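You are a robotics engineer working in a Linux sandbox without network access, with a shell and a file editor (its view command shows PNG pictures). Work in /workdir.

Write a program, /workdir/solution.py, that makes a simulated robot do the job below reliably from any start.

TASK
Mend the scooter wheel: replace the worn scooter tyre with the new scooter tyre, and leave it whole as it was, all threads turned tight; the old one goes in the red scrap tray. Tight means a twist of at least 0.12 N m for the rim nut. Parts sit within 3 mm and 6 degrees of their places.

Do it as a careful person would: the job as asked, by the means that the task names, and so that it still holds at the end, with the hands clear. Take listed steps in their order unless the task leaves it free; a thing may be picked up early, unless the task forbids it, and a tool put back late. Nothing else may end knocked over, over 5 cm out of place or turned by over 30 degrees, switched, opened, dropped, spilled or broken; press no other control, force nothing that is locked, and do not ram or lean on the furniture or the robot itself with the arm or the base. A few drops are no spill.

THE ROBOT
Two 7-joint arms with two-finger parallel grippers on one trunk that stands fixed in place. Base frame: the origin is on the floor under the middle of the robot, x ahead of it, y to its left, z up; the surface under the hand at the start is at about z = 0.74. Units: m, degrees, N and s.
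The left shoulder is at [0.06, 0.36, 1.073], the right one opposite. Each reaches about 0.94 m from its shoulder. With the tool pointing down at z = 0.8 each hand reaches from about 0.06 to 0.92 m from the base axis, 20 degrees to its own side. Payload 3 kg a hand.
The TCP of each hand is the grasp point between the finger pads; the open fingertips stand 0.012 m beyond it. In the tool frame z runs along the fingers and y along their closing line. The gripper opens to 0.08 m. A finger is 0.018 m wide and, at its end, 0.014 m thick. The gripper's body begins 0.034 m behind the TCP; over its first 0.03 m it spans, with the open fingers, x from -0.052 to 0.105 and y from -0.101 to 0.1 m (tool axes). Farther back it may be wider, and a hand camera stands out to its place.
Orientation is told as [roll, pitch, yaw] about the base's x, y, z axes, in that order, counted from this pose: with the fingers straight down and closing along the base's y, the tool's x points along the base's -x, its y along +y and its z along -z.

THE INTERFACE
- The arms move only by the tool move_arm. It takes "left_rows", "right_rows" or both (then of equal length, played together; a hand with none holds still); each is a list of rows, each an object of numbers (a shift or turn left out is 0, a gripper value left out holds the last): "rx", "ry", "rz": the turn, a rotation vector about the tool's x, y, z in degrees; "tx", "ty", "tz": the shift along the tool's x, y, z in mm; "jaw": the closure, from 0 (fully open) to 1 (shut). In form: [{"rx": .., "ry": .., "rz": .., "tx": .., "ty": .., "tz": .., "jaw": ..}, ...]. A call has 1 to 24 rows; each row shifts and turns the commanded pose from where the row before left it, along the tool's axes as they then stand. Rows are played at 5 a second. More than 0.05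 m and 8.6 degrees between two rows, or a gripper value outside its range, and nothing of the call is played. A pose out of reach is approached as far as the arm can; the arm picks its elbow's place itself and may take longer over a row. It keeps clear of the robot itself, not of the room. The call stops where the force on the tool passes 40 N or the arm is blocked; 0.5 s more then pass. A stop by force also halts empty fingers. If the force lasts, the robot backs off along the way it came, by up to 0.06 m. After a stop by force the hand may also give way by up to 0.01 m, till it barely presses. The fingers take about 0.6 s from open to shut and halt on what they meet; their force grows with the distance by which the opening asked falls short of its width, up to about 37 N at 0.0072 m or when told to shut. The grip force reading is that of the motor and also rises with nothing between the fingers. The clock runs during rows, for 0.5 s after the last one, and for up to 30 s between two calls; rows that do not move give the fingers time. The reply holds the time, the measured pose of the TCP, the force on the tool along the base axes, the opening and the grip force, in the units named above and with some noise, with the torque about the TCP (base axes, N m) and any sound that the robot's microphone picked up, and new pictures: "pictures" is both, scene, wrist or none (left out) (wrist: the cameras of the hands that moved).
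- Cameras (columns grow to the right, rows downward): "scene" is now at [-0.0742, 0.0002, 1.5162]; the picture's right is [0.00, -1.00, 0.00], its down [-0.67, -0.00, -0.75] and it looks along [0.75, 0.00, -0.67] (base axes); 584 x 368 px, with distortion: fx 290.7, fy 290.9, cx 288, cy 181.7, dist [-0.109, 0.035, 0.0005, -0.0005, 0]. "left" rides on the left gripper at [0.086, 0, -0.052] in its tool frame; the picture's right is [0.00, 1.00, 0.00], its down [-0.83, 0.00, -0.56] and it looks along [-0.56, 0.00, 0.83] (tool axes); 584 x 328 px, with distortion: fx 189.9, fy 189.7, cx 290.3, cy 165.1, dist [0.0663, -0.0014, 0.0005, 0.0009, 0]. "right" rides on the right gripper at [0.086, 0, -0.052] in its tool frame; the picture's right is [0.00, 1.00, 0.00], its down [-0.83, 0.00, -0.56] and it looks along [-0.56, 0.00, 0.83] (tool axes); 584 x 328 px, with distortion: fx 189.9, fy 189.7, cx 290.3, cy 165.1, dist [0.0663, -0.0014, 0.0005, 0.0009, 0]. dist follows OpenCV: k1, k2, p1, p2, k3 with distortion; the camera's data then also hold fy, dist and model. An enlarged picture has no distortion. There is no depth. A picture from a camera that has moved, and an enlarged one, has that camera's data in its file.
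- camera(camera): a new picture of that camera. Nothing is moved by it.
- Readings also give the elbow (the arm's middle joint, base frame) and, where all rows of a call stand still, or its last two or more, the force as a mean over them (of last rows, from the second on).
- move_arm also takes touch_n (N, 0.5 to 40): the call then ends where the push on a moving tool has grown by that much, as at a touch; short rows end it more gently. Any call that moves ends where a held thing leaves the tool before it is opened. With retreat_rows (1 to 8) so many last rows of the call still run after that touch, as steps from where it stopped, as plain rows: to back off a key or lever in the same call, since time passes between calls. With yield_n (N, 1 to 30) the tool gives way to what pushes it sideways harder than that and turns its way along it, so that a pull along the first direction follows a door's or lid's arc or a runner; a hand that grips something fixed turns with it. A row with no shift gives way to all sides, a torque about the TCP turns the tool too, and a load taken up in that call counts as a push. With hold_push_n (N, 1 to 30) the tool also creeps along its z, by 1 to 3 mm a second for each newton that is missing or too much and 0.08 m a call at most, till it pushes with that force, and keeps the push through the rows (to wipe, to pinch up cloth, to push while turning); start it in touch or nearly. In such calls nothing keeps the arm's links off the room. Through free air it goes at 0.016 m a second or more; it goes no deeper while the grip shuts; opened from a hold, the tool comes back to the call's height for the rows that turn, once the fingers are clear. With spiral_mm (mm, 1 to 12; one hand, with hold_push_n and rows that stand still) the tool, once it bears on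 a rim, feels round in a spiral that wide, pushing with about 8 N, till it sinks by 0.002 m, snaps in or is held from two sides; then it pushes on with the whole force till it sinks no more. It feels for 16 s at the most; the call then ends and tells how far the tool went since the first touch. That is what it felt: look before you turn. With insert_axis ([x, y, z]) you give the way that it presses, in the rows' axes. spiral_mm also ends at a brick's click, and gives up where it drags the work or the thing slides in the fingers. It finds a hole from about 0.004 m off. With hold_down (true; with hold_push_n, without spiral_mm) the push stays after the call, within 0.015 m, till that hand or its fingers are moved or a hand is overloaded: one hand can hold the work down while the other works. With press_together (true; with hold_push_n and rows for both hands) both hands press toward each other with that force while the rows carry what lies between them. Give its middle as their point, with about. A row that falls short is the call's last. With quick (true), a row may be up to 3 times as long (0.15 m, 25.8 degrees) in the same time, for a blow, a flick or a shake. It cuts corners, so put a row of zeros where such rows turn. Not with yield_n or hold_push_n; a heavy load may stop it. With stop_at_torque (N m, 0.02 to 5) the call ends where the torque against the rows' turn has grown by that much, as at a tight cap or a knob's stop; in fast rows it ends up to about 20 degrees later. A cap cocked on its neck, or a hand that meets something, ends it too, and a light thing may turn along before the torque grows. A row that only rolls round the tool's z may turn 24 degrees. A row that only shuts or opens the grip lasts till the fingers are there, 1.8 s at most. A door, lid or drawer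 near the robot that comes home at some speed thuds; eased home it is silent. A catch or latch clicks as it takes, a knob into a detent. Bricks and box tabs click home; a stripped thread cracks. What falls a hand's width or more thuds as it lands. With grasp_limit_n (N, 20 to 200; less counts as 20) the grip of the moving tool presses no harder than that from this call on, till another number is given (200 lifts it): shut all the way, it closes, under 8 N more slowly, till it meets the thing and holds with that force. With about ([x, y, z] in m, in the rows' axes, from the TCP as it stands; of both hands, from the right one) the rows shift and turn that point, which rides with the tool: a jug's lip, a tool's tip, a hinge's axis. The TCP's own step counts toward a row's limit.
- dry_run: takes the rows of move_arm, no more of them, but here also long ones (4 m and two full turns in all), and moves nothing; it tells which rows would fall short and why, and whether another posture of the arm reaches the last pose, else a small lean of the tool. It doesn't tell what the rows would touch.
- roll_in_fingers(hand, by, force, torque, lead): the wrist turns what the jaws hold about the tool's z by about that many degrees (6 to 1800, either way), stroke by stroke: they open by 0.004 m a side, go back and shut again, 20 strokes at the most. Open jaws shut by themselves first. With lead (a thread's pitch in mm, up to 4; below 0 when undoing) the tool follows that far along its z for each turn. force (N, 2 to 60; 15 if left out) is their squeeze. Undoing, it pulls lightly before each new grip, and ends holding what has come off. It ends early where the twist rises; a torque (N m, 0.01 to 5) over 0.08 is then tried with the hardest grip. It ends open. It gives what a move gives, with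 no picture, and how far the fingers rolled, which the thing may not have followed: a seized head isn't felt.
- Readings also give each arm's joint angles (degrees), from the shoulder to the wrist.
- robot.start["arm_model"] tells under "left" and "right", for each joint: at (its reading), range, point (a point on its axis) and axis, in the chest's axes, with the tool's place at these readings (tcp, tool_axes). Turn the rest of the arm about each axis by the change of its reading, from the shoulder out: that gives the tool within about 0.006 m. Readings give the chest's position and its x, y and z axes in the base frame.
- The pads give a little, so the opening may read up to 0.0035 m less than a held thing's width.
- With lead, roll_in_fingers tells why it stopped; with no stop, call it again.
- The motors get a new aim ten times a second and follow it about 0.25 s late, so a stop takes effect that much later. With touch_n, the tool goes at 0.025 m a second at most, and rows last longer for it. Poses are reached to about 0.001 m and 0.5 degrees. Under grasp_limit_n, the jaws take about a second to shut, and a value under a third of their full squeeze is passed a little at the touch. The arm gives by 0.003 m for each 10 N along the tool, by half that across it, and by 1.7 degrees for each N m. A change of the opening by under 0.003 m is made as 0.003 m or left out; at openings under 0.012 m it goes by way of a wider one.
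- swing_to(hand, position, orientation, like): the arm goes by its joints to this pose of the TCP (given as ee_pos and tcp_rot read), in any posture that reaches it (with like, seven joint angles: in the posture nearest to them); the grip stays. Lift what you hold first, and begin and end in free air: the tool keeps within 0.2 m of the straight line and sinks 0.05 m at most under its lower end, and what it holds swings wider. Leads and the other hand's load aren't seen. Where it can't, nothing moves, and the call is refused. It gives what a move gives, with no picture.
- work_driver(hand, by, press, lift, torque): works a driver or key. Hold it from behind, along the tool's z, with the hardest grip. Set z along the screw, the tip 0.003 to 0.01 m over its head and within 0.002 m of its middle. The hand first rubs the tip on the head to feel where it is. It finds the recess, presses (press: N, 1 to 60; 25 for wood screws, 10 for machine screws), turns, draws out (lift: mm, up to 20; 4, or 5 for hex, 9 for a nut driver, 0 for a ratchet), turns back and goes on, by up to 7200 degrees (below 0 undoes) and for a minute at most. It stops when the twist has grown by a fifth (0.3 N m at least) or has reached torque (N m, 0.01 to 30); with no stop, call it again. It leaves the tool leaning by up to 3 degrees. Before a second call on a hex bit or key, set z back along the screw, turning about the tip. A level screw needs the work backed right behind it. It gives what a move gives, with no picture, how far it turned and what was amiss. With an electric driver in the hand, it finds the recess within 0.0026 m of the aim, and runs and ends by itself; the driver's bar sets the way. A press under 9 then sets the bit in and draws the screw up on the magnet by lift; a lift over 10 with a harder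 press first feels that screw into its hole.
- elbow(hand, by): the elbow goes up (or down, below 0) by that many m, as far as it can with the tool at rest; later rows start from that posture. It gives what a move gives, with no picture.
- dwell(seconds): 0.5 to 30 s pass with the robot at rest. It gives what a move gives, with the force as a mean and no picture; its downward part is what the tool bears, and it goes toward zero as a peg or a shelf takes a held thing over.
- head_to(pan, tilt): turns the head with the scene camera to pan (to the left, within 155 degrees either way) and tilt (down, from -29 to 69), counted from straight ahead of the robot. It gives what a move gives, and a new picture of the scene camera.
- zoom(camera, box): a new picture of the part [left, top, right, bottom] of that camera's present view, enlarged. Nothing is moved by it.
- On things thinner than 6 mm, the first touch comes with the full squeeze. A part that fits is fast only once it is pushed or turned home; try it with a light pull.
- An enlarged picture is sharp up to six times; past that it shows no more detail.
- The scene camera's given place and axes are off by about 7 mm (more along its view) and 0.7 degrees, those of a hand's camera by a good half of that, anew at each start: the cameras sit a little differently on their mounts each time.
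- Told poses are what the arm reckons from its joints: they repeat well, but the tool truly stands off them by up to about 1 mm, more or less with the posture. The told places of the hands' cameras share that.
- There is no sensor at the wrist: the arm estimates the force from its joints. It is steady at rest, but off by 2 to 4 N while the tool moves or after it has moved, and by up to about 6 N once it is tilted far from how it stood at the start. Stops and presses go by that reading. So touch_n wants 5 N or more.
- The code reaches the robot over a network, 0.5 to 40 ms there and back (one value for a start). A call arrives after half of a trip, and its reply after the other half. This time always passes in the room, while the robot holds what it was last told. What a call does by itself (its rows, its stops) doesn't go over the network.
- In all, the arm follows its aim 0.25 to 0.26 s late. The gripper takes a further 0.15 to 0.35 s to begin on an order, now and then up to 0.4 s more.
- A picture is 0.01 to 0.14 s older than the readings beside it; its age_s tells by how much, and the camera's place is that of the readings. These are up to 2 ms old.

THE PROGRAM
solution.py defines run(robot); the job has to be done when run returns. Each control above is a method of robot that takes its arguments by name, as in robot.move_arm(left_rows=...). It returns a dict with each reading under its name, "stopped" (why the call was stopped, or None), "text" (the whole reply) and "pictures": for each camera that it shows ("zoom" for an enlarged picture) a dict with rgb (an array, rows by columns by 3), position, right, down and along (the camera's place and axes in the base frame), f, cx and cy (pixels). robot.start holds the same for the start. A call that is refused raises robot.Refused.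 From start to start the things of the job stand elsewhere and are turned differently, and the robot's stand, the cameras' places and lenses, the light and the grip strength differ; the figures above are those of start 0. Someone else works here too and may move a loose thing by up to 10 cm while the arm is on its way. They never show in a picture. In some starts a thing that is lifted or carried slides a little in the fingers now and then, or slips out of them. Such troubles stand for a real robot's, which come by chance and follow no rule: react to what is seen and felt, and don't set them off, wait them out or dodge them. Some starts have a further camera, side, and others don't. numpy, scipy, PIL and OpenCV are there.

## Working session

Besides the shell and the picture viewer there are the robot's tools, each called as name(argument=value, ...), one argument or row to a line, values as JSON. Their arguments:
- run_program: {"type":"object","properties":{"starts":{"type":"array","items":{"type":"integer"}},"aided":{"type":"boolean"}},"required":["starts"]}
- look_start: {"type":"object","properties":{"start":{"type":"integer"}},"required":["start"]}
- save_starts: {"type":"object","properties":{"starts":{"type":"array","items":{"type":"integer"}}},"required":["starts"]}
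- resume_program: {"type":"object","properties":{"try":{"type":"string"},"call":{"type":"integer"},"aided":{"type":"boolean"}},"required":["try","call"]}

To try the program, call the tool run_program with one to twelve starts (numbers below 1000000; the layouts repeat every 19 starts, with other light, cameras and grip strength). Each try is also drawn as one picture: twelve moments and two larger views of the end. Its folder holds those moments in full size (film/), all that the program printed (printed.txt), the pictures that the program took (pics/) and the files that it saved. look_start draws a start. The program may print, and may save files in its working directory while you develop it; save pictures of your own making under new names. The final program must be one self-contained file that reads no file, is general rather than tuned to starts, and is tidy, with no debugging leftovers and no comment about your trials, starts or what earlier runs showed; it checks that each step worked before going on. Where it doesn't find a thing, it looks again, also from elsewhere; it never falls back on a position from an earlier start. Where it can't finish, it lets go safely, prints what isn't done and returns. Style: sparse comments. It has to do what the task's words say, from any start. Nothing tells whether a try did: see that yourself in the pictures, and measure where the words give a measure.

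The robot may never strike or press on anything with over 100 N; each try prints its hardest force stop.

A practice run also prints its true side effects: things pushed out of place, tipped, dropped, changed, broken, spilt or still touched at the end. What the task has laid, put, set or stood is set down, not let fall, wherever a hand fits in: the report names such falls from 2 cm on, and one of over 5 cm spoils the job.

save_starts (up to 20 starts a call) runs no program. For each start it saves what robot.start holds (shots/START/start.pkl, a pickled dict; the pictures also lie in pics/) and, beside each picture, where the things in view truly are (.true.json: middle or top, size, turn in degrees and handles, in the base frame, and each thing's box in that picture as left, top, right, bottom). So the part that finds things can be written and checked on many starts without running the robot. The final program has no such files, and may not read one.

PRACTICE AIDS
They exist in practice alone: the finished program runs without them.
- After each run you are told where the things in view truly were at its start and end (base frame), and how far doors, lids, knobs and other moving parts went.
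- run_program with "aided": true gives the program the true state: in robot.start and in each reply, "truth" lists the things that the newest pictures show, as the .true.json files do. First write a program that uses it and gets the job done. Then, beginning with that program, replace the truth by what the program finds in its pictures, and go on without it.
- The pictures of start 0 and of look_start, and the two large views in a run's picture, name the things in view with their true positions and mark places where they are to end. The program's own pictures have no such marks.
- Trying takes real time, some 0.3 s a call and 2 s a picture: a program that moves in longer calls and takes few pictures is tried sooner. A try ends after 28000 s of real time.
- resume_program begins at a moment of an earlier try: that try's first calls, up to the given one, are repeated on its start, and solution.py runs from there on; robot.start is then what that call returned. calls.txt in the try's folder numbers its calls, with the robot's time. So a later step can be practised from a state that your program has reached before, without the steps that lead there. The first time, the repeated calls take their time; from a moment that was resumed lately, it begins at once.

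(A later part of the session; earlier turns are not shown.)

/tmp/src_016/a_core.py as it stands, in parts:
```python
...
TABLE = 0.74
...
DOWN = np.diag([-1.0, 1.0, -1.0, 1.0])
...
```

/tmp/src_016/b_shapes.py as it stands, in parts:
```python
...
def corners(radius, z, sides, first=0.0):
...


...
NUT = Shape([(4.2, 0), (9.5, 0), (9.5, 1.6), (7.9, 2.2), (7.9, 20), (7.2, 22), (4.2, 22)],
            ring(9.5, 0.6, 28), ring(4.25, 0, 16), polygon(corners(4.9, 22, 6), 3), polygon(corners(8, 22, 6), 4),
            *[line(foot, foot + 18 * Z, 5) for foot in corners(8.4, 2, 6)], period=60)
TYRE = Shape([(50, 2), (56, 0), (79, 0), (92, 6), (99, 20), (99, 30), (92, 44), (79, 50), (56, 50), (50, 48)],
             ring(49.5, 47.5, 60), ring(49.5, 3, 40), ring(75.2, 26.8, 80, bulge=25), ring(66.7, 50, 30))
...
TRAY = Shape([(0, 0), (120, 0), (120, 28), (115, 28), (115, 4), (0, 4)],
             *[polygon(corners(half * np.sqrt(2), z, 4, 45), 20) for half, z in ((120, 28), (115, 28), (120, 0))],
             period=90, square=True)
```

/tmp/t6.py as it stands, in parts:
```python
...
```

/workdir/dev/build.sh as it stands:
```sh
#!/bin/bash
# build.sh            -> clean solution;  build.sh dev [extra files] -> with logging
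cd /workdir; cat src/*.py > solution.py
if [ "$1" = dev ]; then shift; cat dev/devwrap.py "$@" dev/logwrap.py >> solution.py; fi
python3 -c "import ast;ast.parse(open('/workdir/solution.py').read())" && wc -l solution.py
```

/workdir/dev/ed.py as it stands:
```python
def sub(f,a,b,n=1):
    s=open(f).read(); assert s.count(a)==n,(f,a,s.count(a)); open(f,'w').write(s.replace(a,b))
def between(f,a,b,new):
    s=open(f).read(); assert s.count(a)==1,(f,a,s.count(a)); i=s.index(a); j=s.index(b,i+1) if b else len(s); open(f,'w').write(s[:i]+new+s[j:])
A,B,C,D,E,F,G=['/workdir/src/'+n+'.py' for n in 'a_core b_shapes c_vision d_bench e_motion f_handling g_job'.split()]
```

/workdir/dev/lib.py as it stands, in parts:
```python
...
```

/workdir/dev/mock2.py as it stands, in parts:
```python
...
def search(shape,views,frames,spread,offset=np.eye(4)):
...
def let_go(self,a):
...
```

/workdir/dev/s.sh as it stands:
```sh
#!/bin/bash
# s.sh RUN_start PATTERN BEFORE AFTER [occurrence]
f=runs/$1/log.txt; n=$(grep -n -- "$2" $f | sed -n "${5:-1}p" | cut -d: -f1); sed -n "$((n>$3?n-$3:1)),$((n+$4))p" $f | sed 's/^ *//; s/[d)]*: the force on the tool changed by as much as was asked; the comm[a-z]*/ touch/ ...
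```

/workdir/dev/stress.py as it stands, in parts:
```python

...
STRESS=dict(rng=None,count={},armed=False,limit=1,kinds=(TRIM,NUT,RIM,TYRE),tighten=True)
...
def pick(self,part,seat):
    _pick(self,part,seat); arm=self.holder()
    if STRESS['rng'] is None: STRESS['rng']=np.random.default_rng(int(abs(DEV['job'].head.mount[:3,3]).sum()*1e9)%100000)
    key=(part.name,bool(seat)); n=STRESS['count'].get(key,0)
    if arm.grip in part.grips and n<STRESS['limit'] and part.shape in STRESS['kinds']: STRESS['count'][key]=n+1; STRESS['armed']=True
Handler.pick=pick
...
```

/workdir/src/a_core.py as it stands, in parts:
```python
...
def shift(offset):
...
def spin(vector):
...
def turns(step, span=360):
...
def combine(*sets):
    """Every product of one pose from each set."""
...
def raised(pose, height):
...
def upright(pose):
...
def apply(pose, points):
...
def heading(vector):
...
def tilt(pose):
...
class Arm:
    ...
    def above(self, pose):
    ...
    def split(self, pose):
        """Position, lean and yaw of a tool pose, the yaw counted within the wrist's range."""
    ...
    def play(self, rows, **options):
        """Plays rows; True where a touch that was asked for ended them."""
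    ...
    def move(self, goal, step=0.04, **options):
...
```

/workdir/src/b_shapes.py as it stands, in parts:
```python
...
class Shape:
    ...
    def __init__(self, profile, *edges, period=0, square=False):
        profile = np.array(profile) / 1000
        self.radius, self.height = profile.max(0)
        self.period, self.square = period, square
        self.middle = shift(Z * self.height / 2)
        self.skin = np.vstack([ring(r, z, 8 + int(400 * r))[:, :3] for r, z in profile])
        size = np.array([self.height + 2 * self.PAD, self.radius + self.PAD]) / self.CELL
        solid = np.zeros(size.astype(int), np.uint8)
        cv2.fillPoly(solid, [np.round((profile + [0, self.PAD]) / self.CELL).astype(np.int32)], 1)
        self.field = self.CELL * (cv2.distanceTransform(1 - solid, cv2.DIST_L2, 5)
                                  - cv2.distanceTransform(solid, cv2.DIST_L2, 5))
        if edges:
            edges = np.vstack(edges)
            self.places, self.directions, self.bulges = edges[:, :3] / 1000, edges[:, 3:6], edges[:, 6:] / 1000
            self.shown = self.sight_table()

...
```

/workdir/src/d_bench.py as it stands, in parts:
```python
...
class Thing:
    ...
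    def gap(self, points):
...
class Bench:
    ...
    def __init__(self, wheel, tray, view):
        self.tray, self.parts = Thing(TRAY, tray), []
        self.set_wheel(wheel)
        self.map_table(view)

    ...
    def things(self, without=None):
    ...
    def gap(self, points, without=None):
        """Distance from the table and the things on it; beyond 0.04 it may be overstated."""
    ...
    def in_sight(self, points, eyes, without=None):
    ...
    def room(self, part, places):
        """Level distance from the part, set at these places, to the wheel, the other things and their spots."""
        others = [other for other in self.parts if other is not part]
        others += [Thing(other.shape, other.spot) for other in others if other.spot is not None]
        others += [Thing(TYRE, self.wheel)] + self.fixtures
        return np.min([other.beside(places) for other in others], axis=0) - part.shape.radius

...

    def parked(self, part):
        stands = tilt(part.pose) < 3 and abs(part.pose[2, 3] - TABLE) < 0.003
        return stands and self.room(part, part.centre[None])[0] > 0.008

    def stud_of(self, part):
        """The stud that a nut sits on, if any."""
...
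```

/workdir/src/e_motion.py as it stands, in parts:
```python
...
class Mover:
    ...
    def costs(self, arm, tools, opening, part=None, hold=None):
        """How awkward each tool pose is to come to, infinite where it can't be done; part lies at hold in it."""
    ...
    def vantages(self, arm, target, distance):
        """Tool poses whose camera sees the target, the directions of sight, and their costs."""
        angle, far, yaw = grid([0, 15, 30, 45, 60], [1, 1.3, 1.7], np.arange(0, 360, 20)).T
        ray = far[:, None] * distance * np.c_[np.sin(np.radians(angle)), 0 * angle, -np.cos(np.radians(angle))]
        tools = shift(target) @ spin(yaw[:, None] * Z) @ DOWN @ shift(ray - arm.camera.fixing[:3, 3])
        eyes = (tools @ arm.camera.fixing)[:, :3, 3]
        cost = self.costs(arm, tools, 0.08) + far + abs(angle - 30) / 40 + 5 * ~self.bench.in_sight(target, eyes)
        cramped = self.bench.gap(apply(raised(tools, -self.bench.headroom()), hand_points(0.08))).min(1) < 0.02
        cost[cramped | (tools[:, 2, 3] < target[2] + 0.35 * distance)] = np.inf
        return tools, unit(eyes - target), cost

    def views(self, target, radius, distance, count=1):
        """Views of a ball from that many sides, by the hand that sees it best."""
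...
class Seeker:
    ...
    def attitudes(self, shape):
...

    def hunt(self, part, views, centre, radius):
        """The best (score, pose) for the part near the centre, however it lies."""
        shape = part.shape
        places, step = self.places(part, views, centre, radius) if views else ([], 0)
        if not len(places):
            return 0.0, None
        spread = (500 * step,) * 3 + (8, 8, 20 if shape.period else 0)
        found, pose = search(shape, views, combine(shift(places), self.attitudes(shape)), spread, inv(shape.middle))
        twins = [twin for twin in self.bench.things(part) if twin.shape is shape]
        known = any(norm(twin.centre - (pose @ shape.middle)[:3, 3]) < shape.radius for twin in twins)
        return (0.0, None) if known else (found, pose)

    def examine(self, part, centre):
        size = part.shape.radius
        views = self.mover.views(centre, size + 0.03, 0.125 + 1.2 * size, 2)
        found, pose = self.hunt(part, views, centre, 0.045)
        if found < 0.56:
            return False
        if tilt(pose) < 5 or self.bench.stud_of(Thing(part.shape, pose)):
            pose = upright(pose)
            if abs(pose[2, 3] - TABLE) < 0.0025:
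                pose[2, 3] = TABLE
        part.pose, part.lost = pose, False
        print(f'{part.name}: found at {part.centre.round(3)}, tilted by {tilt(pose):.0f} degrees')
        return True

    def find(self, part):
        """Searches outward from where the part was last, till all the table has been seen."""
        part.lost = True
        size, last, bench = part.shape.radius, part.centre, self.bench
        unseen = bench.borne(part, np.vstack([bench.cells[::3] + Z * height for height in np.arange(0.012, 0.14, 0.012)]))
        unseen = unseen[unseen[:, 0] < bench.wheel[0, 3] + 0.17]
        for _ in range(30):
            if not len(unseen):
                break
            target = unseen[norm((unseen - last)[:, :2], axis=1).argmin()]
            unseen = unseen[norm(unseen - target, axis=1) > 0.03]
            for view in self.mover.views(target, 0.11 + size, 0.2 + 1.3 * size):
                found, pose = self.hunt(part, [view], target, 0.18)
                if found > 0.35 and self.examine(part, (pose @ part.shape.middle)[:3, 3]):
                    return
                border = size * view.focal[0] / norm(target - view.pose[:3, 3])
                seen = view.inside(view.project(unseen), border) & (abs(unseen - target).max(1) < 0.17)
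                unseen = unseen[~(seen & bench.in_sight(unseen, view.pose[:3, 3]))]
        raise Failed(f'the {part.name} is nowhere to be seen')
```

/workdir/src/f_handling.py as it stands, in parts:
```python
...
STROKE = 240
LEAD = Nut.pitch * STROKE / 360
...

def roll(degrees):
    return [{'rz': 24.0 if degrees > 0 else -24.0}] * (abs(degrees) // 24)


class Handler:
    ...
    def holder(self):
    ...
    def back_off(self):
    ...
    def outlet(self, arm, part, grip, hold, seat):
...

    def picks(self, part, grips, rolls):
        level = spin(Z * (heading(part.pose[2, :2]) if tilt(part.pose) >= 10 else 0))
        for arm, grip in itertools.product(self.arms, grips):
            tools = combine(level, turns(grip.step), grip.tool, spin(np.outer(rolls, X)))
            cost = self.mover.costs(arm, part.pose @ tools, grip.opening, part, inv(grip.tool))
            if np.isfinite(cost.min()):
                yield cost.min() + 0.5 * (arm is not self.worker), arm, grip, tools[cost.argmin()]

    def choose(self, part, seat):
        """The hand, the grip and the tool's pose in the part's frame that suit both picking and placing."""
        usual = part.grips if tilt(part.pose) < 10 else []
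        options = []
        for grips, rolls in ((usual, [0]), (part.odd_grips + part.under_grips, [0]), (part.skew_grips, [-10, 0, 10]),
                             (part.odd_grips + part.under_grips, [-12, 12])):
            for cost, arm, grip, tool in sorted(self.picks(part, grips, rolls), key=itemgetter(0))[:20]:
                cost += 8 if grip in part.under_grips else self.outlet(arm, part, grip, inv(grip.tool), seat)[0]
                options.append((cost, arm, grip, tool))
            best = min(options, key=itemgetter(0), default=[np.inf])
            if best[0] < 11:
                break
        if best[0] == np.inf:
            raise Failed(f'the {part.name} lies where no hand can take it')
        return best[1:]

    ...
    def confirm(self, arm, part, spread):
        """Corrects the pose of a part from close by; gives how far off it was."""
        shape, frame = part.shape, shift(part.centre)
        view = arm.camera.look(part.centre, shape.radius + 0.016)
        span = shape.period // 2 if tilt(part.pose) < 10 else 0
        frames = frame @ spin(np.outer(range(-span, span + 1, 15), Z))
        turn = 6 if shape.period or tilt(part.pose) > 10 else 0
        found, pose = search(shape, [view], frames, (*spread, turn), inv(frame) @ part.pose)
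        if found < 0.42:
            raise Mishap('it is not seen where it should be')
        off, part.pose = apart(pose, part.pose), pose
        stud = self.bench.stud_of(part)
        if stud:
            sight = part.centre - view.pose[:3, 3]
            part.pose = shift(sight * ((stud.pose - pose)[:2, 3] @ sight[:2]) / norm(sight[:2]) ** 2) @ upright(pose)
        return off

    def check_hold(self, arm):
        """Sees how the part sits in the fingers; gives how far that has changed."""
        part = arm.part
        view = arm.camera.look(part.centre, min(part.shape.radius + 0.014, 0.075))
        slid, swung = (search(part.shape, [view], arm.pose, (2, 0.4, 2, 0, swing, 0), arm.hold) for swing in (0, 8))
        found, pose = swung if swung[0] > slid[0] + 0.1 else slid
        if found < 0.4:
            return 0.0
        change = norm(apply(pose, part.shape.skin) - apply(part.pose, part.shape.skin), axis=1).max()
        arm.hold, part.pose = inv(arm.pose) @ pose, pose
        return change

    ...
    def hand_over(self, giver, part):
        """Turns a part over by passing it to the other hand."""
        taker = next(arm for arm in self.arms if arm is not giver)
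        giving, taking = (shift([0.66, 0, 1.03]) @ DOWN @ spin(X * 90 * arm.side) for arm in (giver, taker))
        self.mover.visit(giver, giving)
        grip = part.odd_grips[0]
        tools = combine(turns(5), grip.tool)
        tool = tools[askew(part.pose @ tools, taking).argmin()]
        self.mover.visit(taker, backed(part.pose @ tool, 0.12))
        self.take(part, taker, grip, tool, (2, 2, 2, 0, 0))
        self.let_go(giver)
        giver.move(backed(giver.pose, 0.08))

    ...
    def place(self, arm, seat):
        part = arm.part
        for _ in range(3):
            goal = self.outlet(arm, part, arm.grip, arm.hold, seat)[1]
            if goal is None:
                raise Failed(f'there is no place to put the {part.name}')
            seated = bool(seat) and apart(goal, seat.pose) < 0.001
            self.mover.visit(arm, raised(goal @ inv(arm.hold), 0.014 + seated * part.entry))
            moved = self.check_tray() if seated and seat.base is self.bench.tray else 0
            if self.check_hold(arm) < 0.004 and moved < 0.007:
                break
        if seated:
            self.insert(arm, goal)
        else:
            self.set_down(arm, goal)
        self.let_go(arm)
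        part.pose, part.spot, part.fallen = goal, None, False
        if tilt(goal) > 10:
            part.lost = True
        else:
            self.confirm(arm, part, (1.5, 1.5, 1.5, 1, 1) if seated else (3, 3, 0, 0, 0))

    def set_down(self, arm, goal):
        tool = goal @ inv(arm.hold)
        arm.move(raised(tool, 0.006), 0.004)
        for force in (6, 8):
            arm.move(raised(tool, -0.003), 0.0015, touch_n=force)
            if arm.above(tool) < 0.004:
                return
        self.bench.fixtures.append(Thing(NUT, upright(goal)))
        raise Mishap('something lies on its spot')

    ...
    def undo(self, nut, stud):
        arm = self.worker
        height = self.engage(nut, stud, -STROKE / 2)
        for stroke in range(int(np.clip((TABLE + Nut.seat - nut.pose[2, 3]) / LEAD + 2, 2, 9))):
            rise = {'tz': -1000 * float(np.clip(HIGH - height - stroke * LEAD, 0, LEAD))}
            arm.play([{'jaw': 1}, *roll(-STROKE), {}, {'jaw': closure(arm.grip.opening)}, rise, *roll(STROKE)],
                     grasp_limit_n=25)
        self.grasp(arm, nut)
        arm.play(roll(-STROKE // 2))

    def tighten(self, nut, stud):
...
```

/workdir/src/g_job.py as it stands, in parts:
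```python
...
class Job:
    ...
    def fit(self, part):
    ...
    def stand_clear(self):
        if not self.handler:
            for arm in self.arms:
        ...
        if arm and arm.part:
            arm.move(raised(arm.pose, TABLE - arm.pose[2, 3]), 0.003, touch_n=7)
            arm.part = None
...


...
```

View /tmp/a.png

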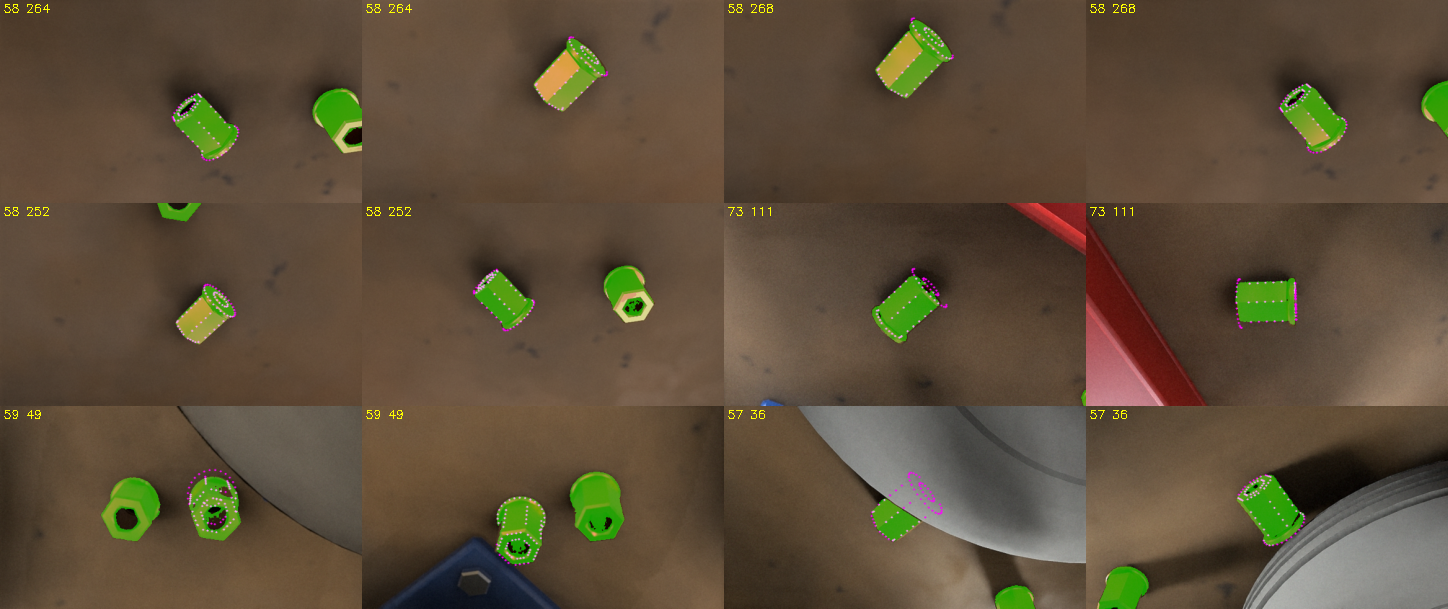

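```bash
cd /workdir && python3 - <<'EOF'
exec(open('dev/ed.py').read())
sub(D,"        self.tray, self.parts = Thing(TRAY, tray), []\n","        self.tray, self.parts, self.blocked = Thing(TRAY, tray), [], []\n")
sub(D,"others += [Thing(TYRE, self.wheel)] + self.fixtures","others += [Thing(TYRE, self.wheel)] + self.fixtures + self.blocked")
sub(F,"self.bench.fixtures.append(Thing(NUT, upright(goal)))","self.bench.blocked.append(Thing(NUT, upright(goal)))")
sub(E,'''        cost = self.costs(arm, tools, 0.08) + far + abs(angle - 30) / 40 + 5 * ~self.bench.in_sight(target, eyes)
''','''        hidden = sum(~self.bench.in_sight(target + aside, eyes) for aside in corners(0.014, 0, 6))
        cost = self.costs(arm, tools, 0.08) + far + abs(angle - 30) / 40 + 1.2 * hidden
''')
between(E,"    def hunt(self","    def find(self",'''    def hunt(self, part, views, centre, radius):
        """The best (score, pose) for the part near the centre, however it lies."""
        shape = part.shape
        if not views:
            return 0.0, None
        places, step = self.places(part, views, centre, radius)
        spread = (500 * step,) * 3 + (8, 8, 20 if shape.period else 0)
        first = search(shape, views, combine(shift(places), self.attitudes(shape)), spread, inv(shape.middle))
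        again = [search(shape, views, first[1] @ flip @ shape.middle, 1.5 * np.array(spread), inv(shape.middle))
                 for flip in (np.eye(4), shape.flip)]
        return max((fit for fit in (first, *again) if self.bench.admits(part, fit[1])), key=itemgetter(0),
                   default=(0.0, None))

    def examine(self, part, pose):
        """Views a likely find from two sides, and once more where that leaves doubt."""
        size = part.shape.radius
        for _ in range(2):
            centre = Thing(part.shape, pose).centre
            found, pose = self.hunt(part, self.mover.views(centre, size + 0.03, 0.125 + 1.2 * size, 2), centre, 0.045)
            if not 0.45 < found < 0.66:
                break
        if found < 0.55:
            return False
        if part.shape is TYRE and tilt(pose) > 90:
            pose = pose @ TYRE.flip
        if tilt(pose) < 5 or self.bench.stud_of(Thing(part.shape, pose)):
            pose = upright(pose)
            if abs(pose[2, 3] - TABLE) < 0.0025:
                pose[2, 3] = TABLE
        part.pose, part.lost = pose, False
        print(f'{part.name}: found at {part.centre.round(3)}, tilted by {tilt(pose):.0f} degrees')
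        return True

''')
sub(E,"if found > 0.35 and self.examine(part, (pose @ part.shape.middle)[:3, 3]):","if found > 0.4 and self.examine(part, pose):")
sub(B,'''        self.skin = ''','''        self.flip = self.middle @ spin(Y * 180) @ inv(self.middle)
        self.skin = ''')
sub(D,'''    def parked(self, part):''','''    def admits(self, part, pose):
        """Whether the part could be at that pose: not sunk into anything, and not just one of its kind."""
        centre = Thing(part.shape, pose).centre
        twin = any(other.shape is part.shape and norm(other.centre - centre) < other.shape.height / 2
                   for other in self.things(part))
        return not twin and np.percentile(self.gap(apply(pose, part.shape.skin), part), 25) > -0.01

    def parked(self, part):''')
# handling
sub(F,'''                cost += 8 if grip in part.under_grips else self.outlet(arm, part, grip, inv(grip.tool), seat)[0]
''','''                if grip in part.under_grips:
                    cost += 3 + self.receiver(arm, part)[0]
                else:
                    cost += self.outlet(arm, part, grip, inv(grip.tool), seat)[0]
''')
sub(F,"    def picks(self",'''    def receiver(self, giver, part):
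        """The cost, hand and grip for taking a part over from the giver and standing it on the table."""
        taker = next(arm for arm in self.arms if arm is not giver)
        return min(((self.outlet(taker, part, grip, inv(grip.tool), None)[0], taker, grip)
                    for grip in part.odd_grips if abs(grip.lean) < 40), key=itemgetter(0))

    def picks(self''')
sub(F,'''        taker = next(arm for arm in self.arms if arm is not giver)
        giving,''','''        _, taker, grip = self.receiver(giver, part)
        giving,''')
sub(F,"        grip = part.odd_grips[0]\n","")
sub(F,'''        if found < 0.42:
            raise''','''        if found < 0.42:
            if not self.bench.in_sight(part.centre, view.pose[None, :3, 3], part):
                return 0.0
            raise''')
between(F,"        slid, swung = (","        if found < 0.4:",'''        fits = []
        rolls = turns(15, part.shape.period or 1) if arm.grip not in part.grips else [np.eye(4)]
        for turn, swing in itertools.product(rolls, (0, 8)):
            found, pose = search(part.shape, [view], arm.pose, (2, 0.4, 2, 0, swing, 0), arm.hold @ turn)
            fits.append((found - 0.1 * bool(swing), pose @ inv(turn)))
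        found, pose = max(fits, key=itemgetter(0))
''')
sub(F,'''def roll(degrees):
    return [{'rz': 24.0 if degrees > 0 else -24.0}] * (abs(degrees) // 24)''','''def roll(degrees, **shifts):
    return [{'rz': 24.0 if degrees > 0 else -24.0, **shifts}] * (abs(degrees) // 24)''')
sub(F,"        arm.play(roll(-STROKE // 2))\n","        arm.play(roll(-STROKE // 2, tz=-0.8))\n")
sub(F,"/ LEAD + 2, 2, 9))","/ LEAD + 2, 2, 10))")
sub(F,'''        if tilt(goal) > 10:
            part.lost = True
        else:
            self.confirm(arm, part, (1.5, 1.5, 1.5, 1, 1) if seated else (3, 3, 0, 0, 0))''','''        if tilt(goal) > 10:
            part.lost = True
        else:
            self.confirm(arm, part, (1.5, 1.5, 1.5, 1, 1) if seated else (3, 3, 0, 0, 0))''')
sub(G,'''            arm.move(raised(arm.pose, TABLE''','''            arm.move(shift(arm.pose[:3, 3]) @ spin(Z * arm.split(arm.pose)[6]) @ DOWN)
            arm.move(raised(arm.pose, TABLE''')
EOF
grep -n "class Handler" -A45 src/f_handling.py | sed -n 8,30p >/dev/null; python3 /tmp/t6.py; dev/s.sh 018_start61 "something lies" 5 6; dev/s.sh 018_start73 "nut 2: it is not seen" 3 0
```

```text
58 264 384 nearest 1.6 centre off [ -7.25 -12.32   0.25] 0.82 93 92
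58 268 375 nearest 1.6 centre off [  1.04 -18.63  -2.66] 0.78 93 92
58 252 473 nearest 1.7 centre off [-12.92  14.    20.48] 0.73 94 92
73 111 343 nearest 1.7 centre off [1.35 0.4  1.28] 0.61 96 96
59 49 481 nearest 1.2 centre off [ 2.83 10.82 -7.96] 0.62 1 0
57 36 448 nearest 1.3 centre off [ 0.79  0.1  -0.94] 0.49 91 96
[439] check_hold #55 [0.67, 0.7] change 6.6 hold [ 4.7 -0.4 -4.6] err [-4.2 0.4 5.2] tilt 90/92 
[440] check_hold #56 [0.66, 0.68] change 0.6 hold [ 4.4 -0.1 -4.2] err [-4. -0.3 4.4] tilt 90/92 
[443] call 222 set_down touch [0.6746, 0.3309, 0.7579] [0.0, -0.1, -0.6]
[445] call 223 set_down touch [0.6747, 0.3309, 0.7578] [0.3, 0.2, -0.2]
[445] set_down off [0.5 0.4 4.1] l [0.6747 0.3309 0.7578] lean 0 twist 48 w 0.0162 F [ 0.3 0.2 -0.2] 
n2: something lies on its spot
[449] check_hold #57 [0.66, 0.65] change 1.5 hold [ 5.1 -0.8 -5.3] err [-5. 0.6 6. ] tilt 90/92 
[451] call 227 set_down touch [0.6855, 0.4886, 0.7577] [0.0, -1.3, -0.2]
[453] call 228 set_down touch [0.6857, 0.4894, 0.7575] [0.3, -0.9, 0.6]
[453] set_down off [ 0.7 -0.3 4.8] l [0.6857 0.4894 0.7575] lean 0 twist 18 w 0.0162 F [ 0.3 -0.9 0.6] 
n2: something lies on its spot
[456] check_hold #58 [0.62, 0.67] change 3.4 hold [ 2.8 -0.1 -3. ] err [-1.9 1. 3.2] tilt 90/92 

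[559] find err [-0.7 0.8 1.3] tilt 91/96 
[559] choose n2 right lean 60 usual False tilt 31 spare 0.100 
[565] confirm #80 n2 [0.28] [ 0.7812 -0.2206 0.7505] err [-0.7 0.8 1.3] tilt 91/96 
n2: it is not seen where it should be
```

```bash
cd /workdir && python3 - <<'EOF'
exec(open('dev/ed.py').read())
sub(F,"            if arm.above(tool) < 0.004:\n","            if arm.above(tool) < force / 1000 - 0.002:\n")
sub(F,'''        for force in (6, 8):
            arm.move(raised(tool, -0.003), 0.0015, touch_n=force)
            if arm.above(tool) < force / 1000 - 0.002:
''','''        for force, leeway in ((6, 0.003), (8, 0.006)):
            arm.move(raised(tool, -0.003), 0.0015, touch_n=force)
            if arm.above(tool) < leeway:
''')
sub('dev/stress.py',"and part.shape in STRESS['kinds']:","and part.shape in STRESS['kinds'] and (part.shape is not TYRE or STRESS['rng'].random()<0.5):")
EOF
cat > dev/tyreslip.py <<'EOF'

_survey=Job.survey
def survey(self):
    _survey(self); h=self.handler; home=self.new.pose.copy(); kinds=STRESS['kinds']; STRESS['kinds']=()
    for k in range(7):
        try:
            if self.new.lost: h.seeker.find(self.new)
            h.pick(self.new,None); arm=h.holder(); top=raised(arm.pose,0.11); arm.move(top,0.015); arm.move(shift([-0.03,0.05,0])@top,0.008); arm.move(raised(home@spin(Z*heading((top@arm.hold)[:3,0])-Z*heading(home[:3,0]))@inv(arm.hold),0.014),0.015)
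            goal=raised(arm.pose@arm.hold,-0.014); h.set_down(arm,goal); h.let_go(arm); self.new.pose=home.copy()
        except Mishap as e:
            print('TYRETEST',k,e); self.new.lost=True; h.back_off(); break
    STRESS['kinds']=kinds
Job.survey=survey
EOF
timeout 500 python3 dev/mock2.py 5 | tail -3; dev/build.sh dev dev/stress.py dev/tyreslip.py
```

```text
  put wheel trim [ 0.74  -0.07   0.869] yaw 29 lean 0 spare 0.068
press on the wheel trim 883
[-0.2 -0.6  0. ] [0.48 0.63 0.  ]
1522 solution.py
```

```bash
cd /workdir && ls && wc -l src/*.py solution.py && ls dev && ls runs | tail -20
```

```text
dev
mont.py
pics
runs
shots
solution.py
src
start0
   246 src/a_core.py
   103 src/b_shapes.py
   183 src/c_vision.py
   212 src/d_bench.py
   177 src/e_motion.py
   331 src/f_handling.py
   161 src/g_job.py
  1522 solution.py
  2935 total
brief.sh
build.sh
devwrap.py
e1.py
e10.py
e11.py
e12.py
e2.py
e3.py
e4.py
e5.py
e6.py
e7.py
e8.py
e9.py
ed.py
huntstat.py
lib.py
logwrap.py
m1.py
m2.py
mc.py
mock.py
mock2.py
mount0.npy
mounts.pkl
rebench.py
s.sh
show.py
src_v0
stress.py
t1.py
t2.py
t3.py
t4.py
t5.py
t6.py
t7.py
track.py
tyreslip.py
v0.py
x1.py
xcore.py
016_start41
016_start43
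016_start44
016_start45
016_start46
016_start47
016_start51
017_start45
018_start57
018_start58
018_start59
018_start60
018_start61
018_start62
018_start63
018_start64
018_start65
018_start66
018_start70
018_start73
```

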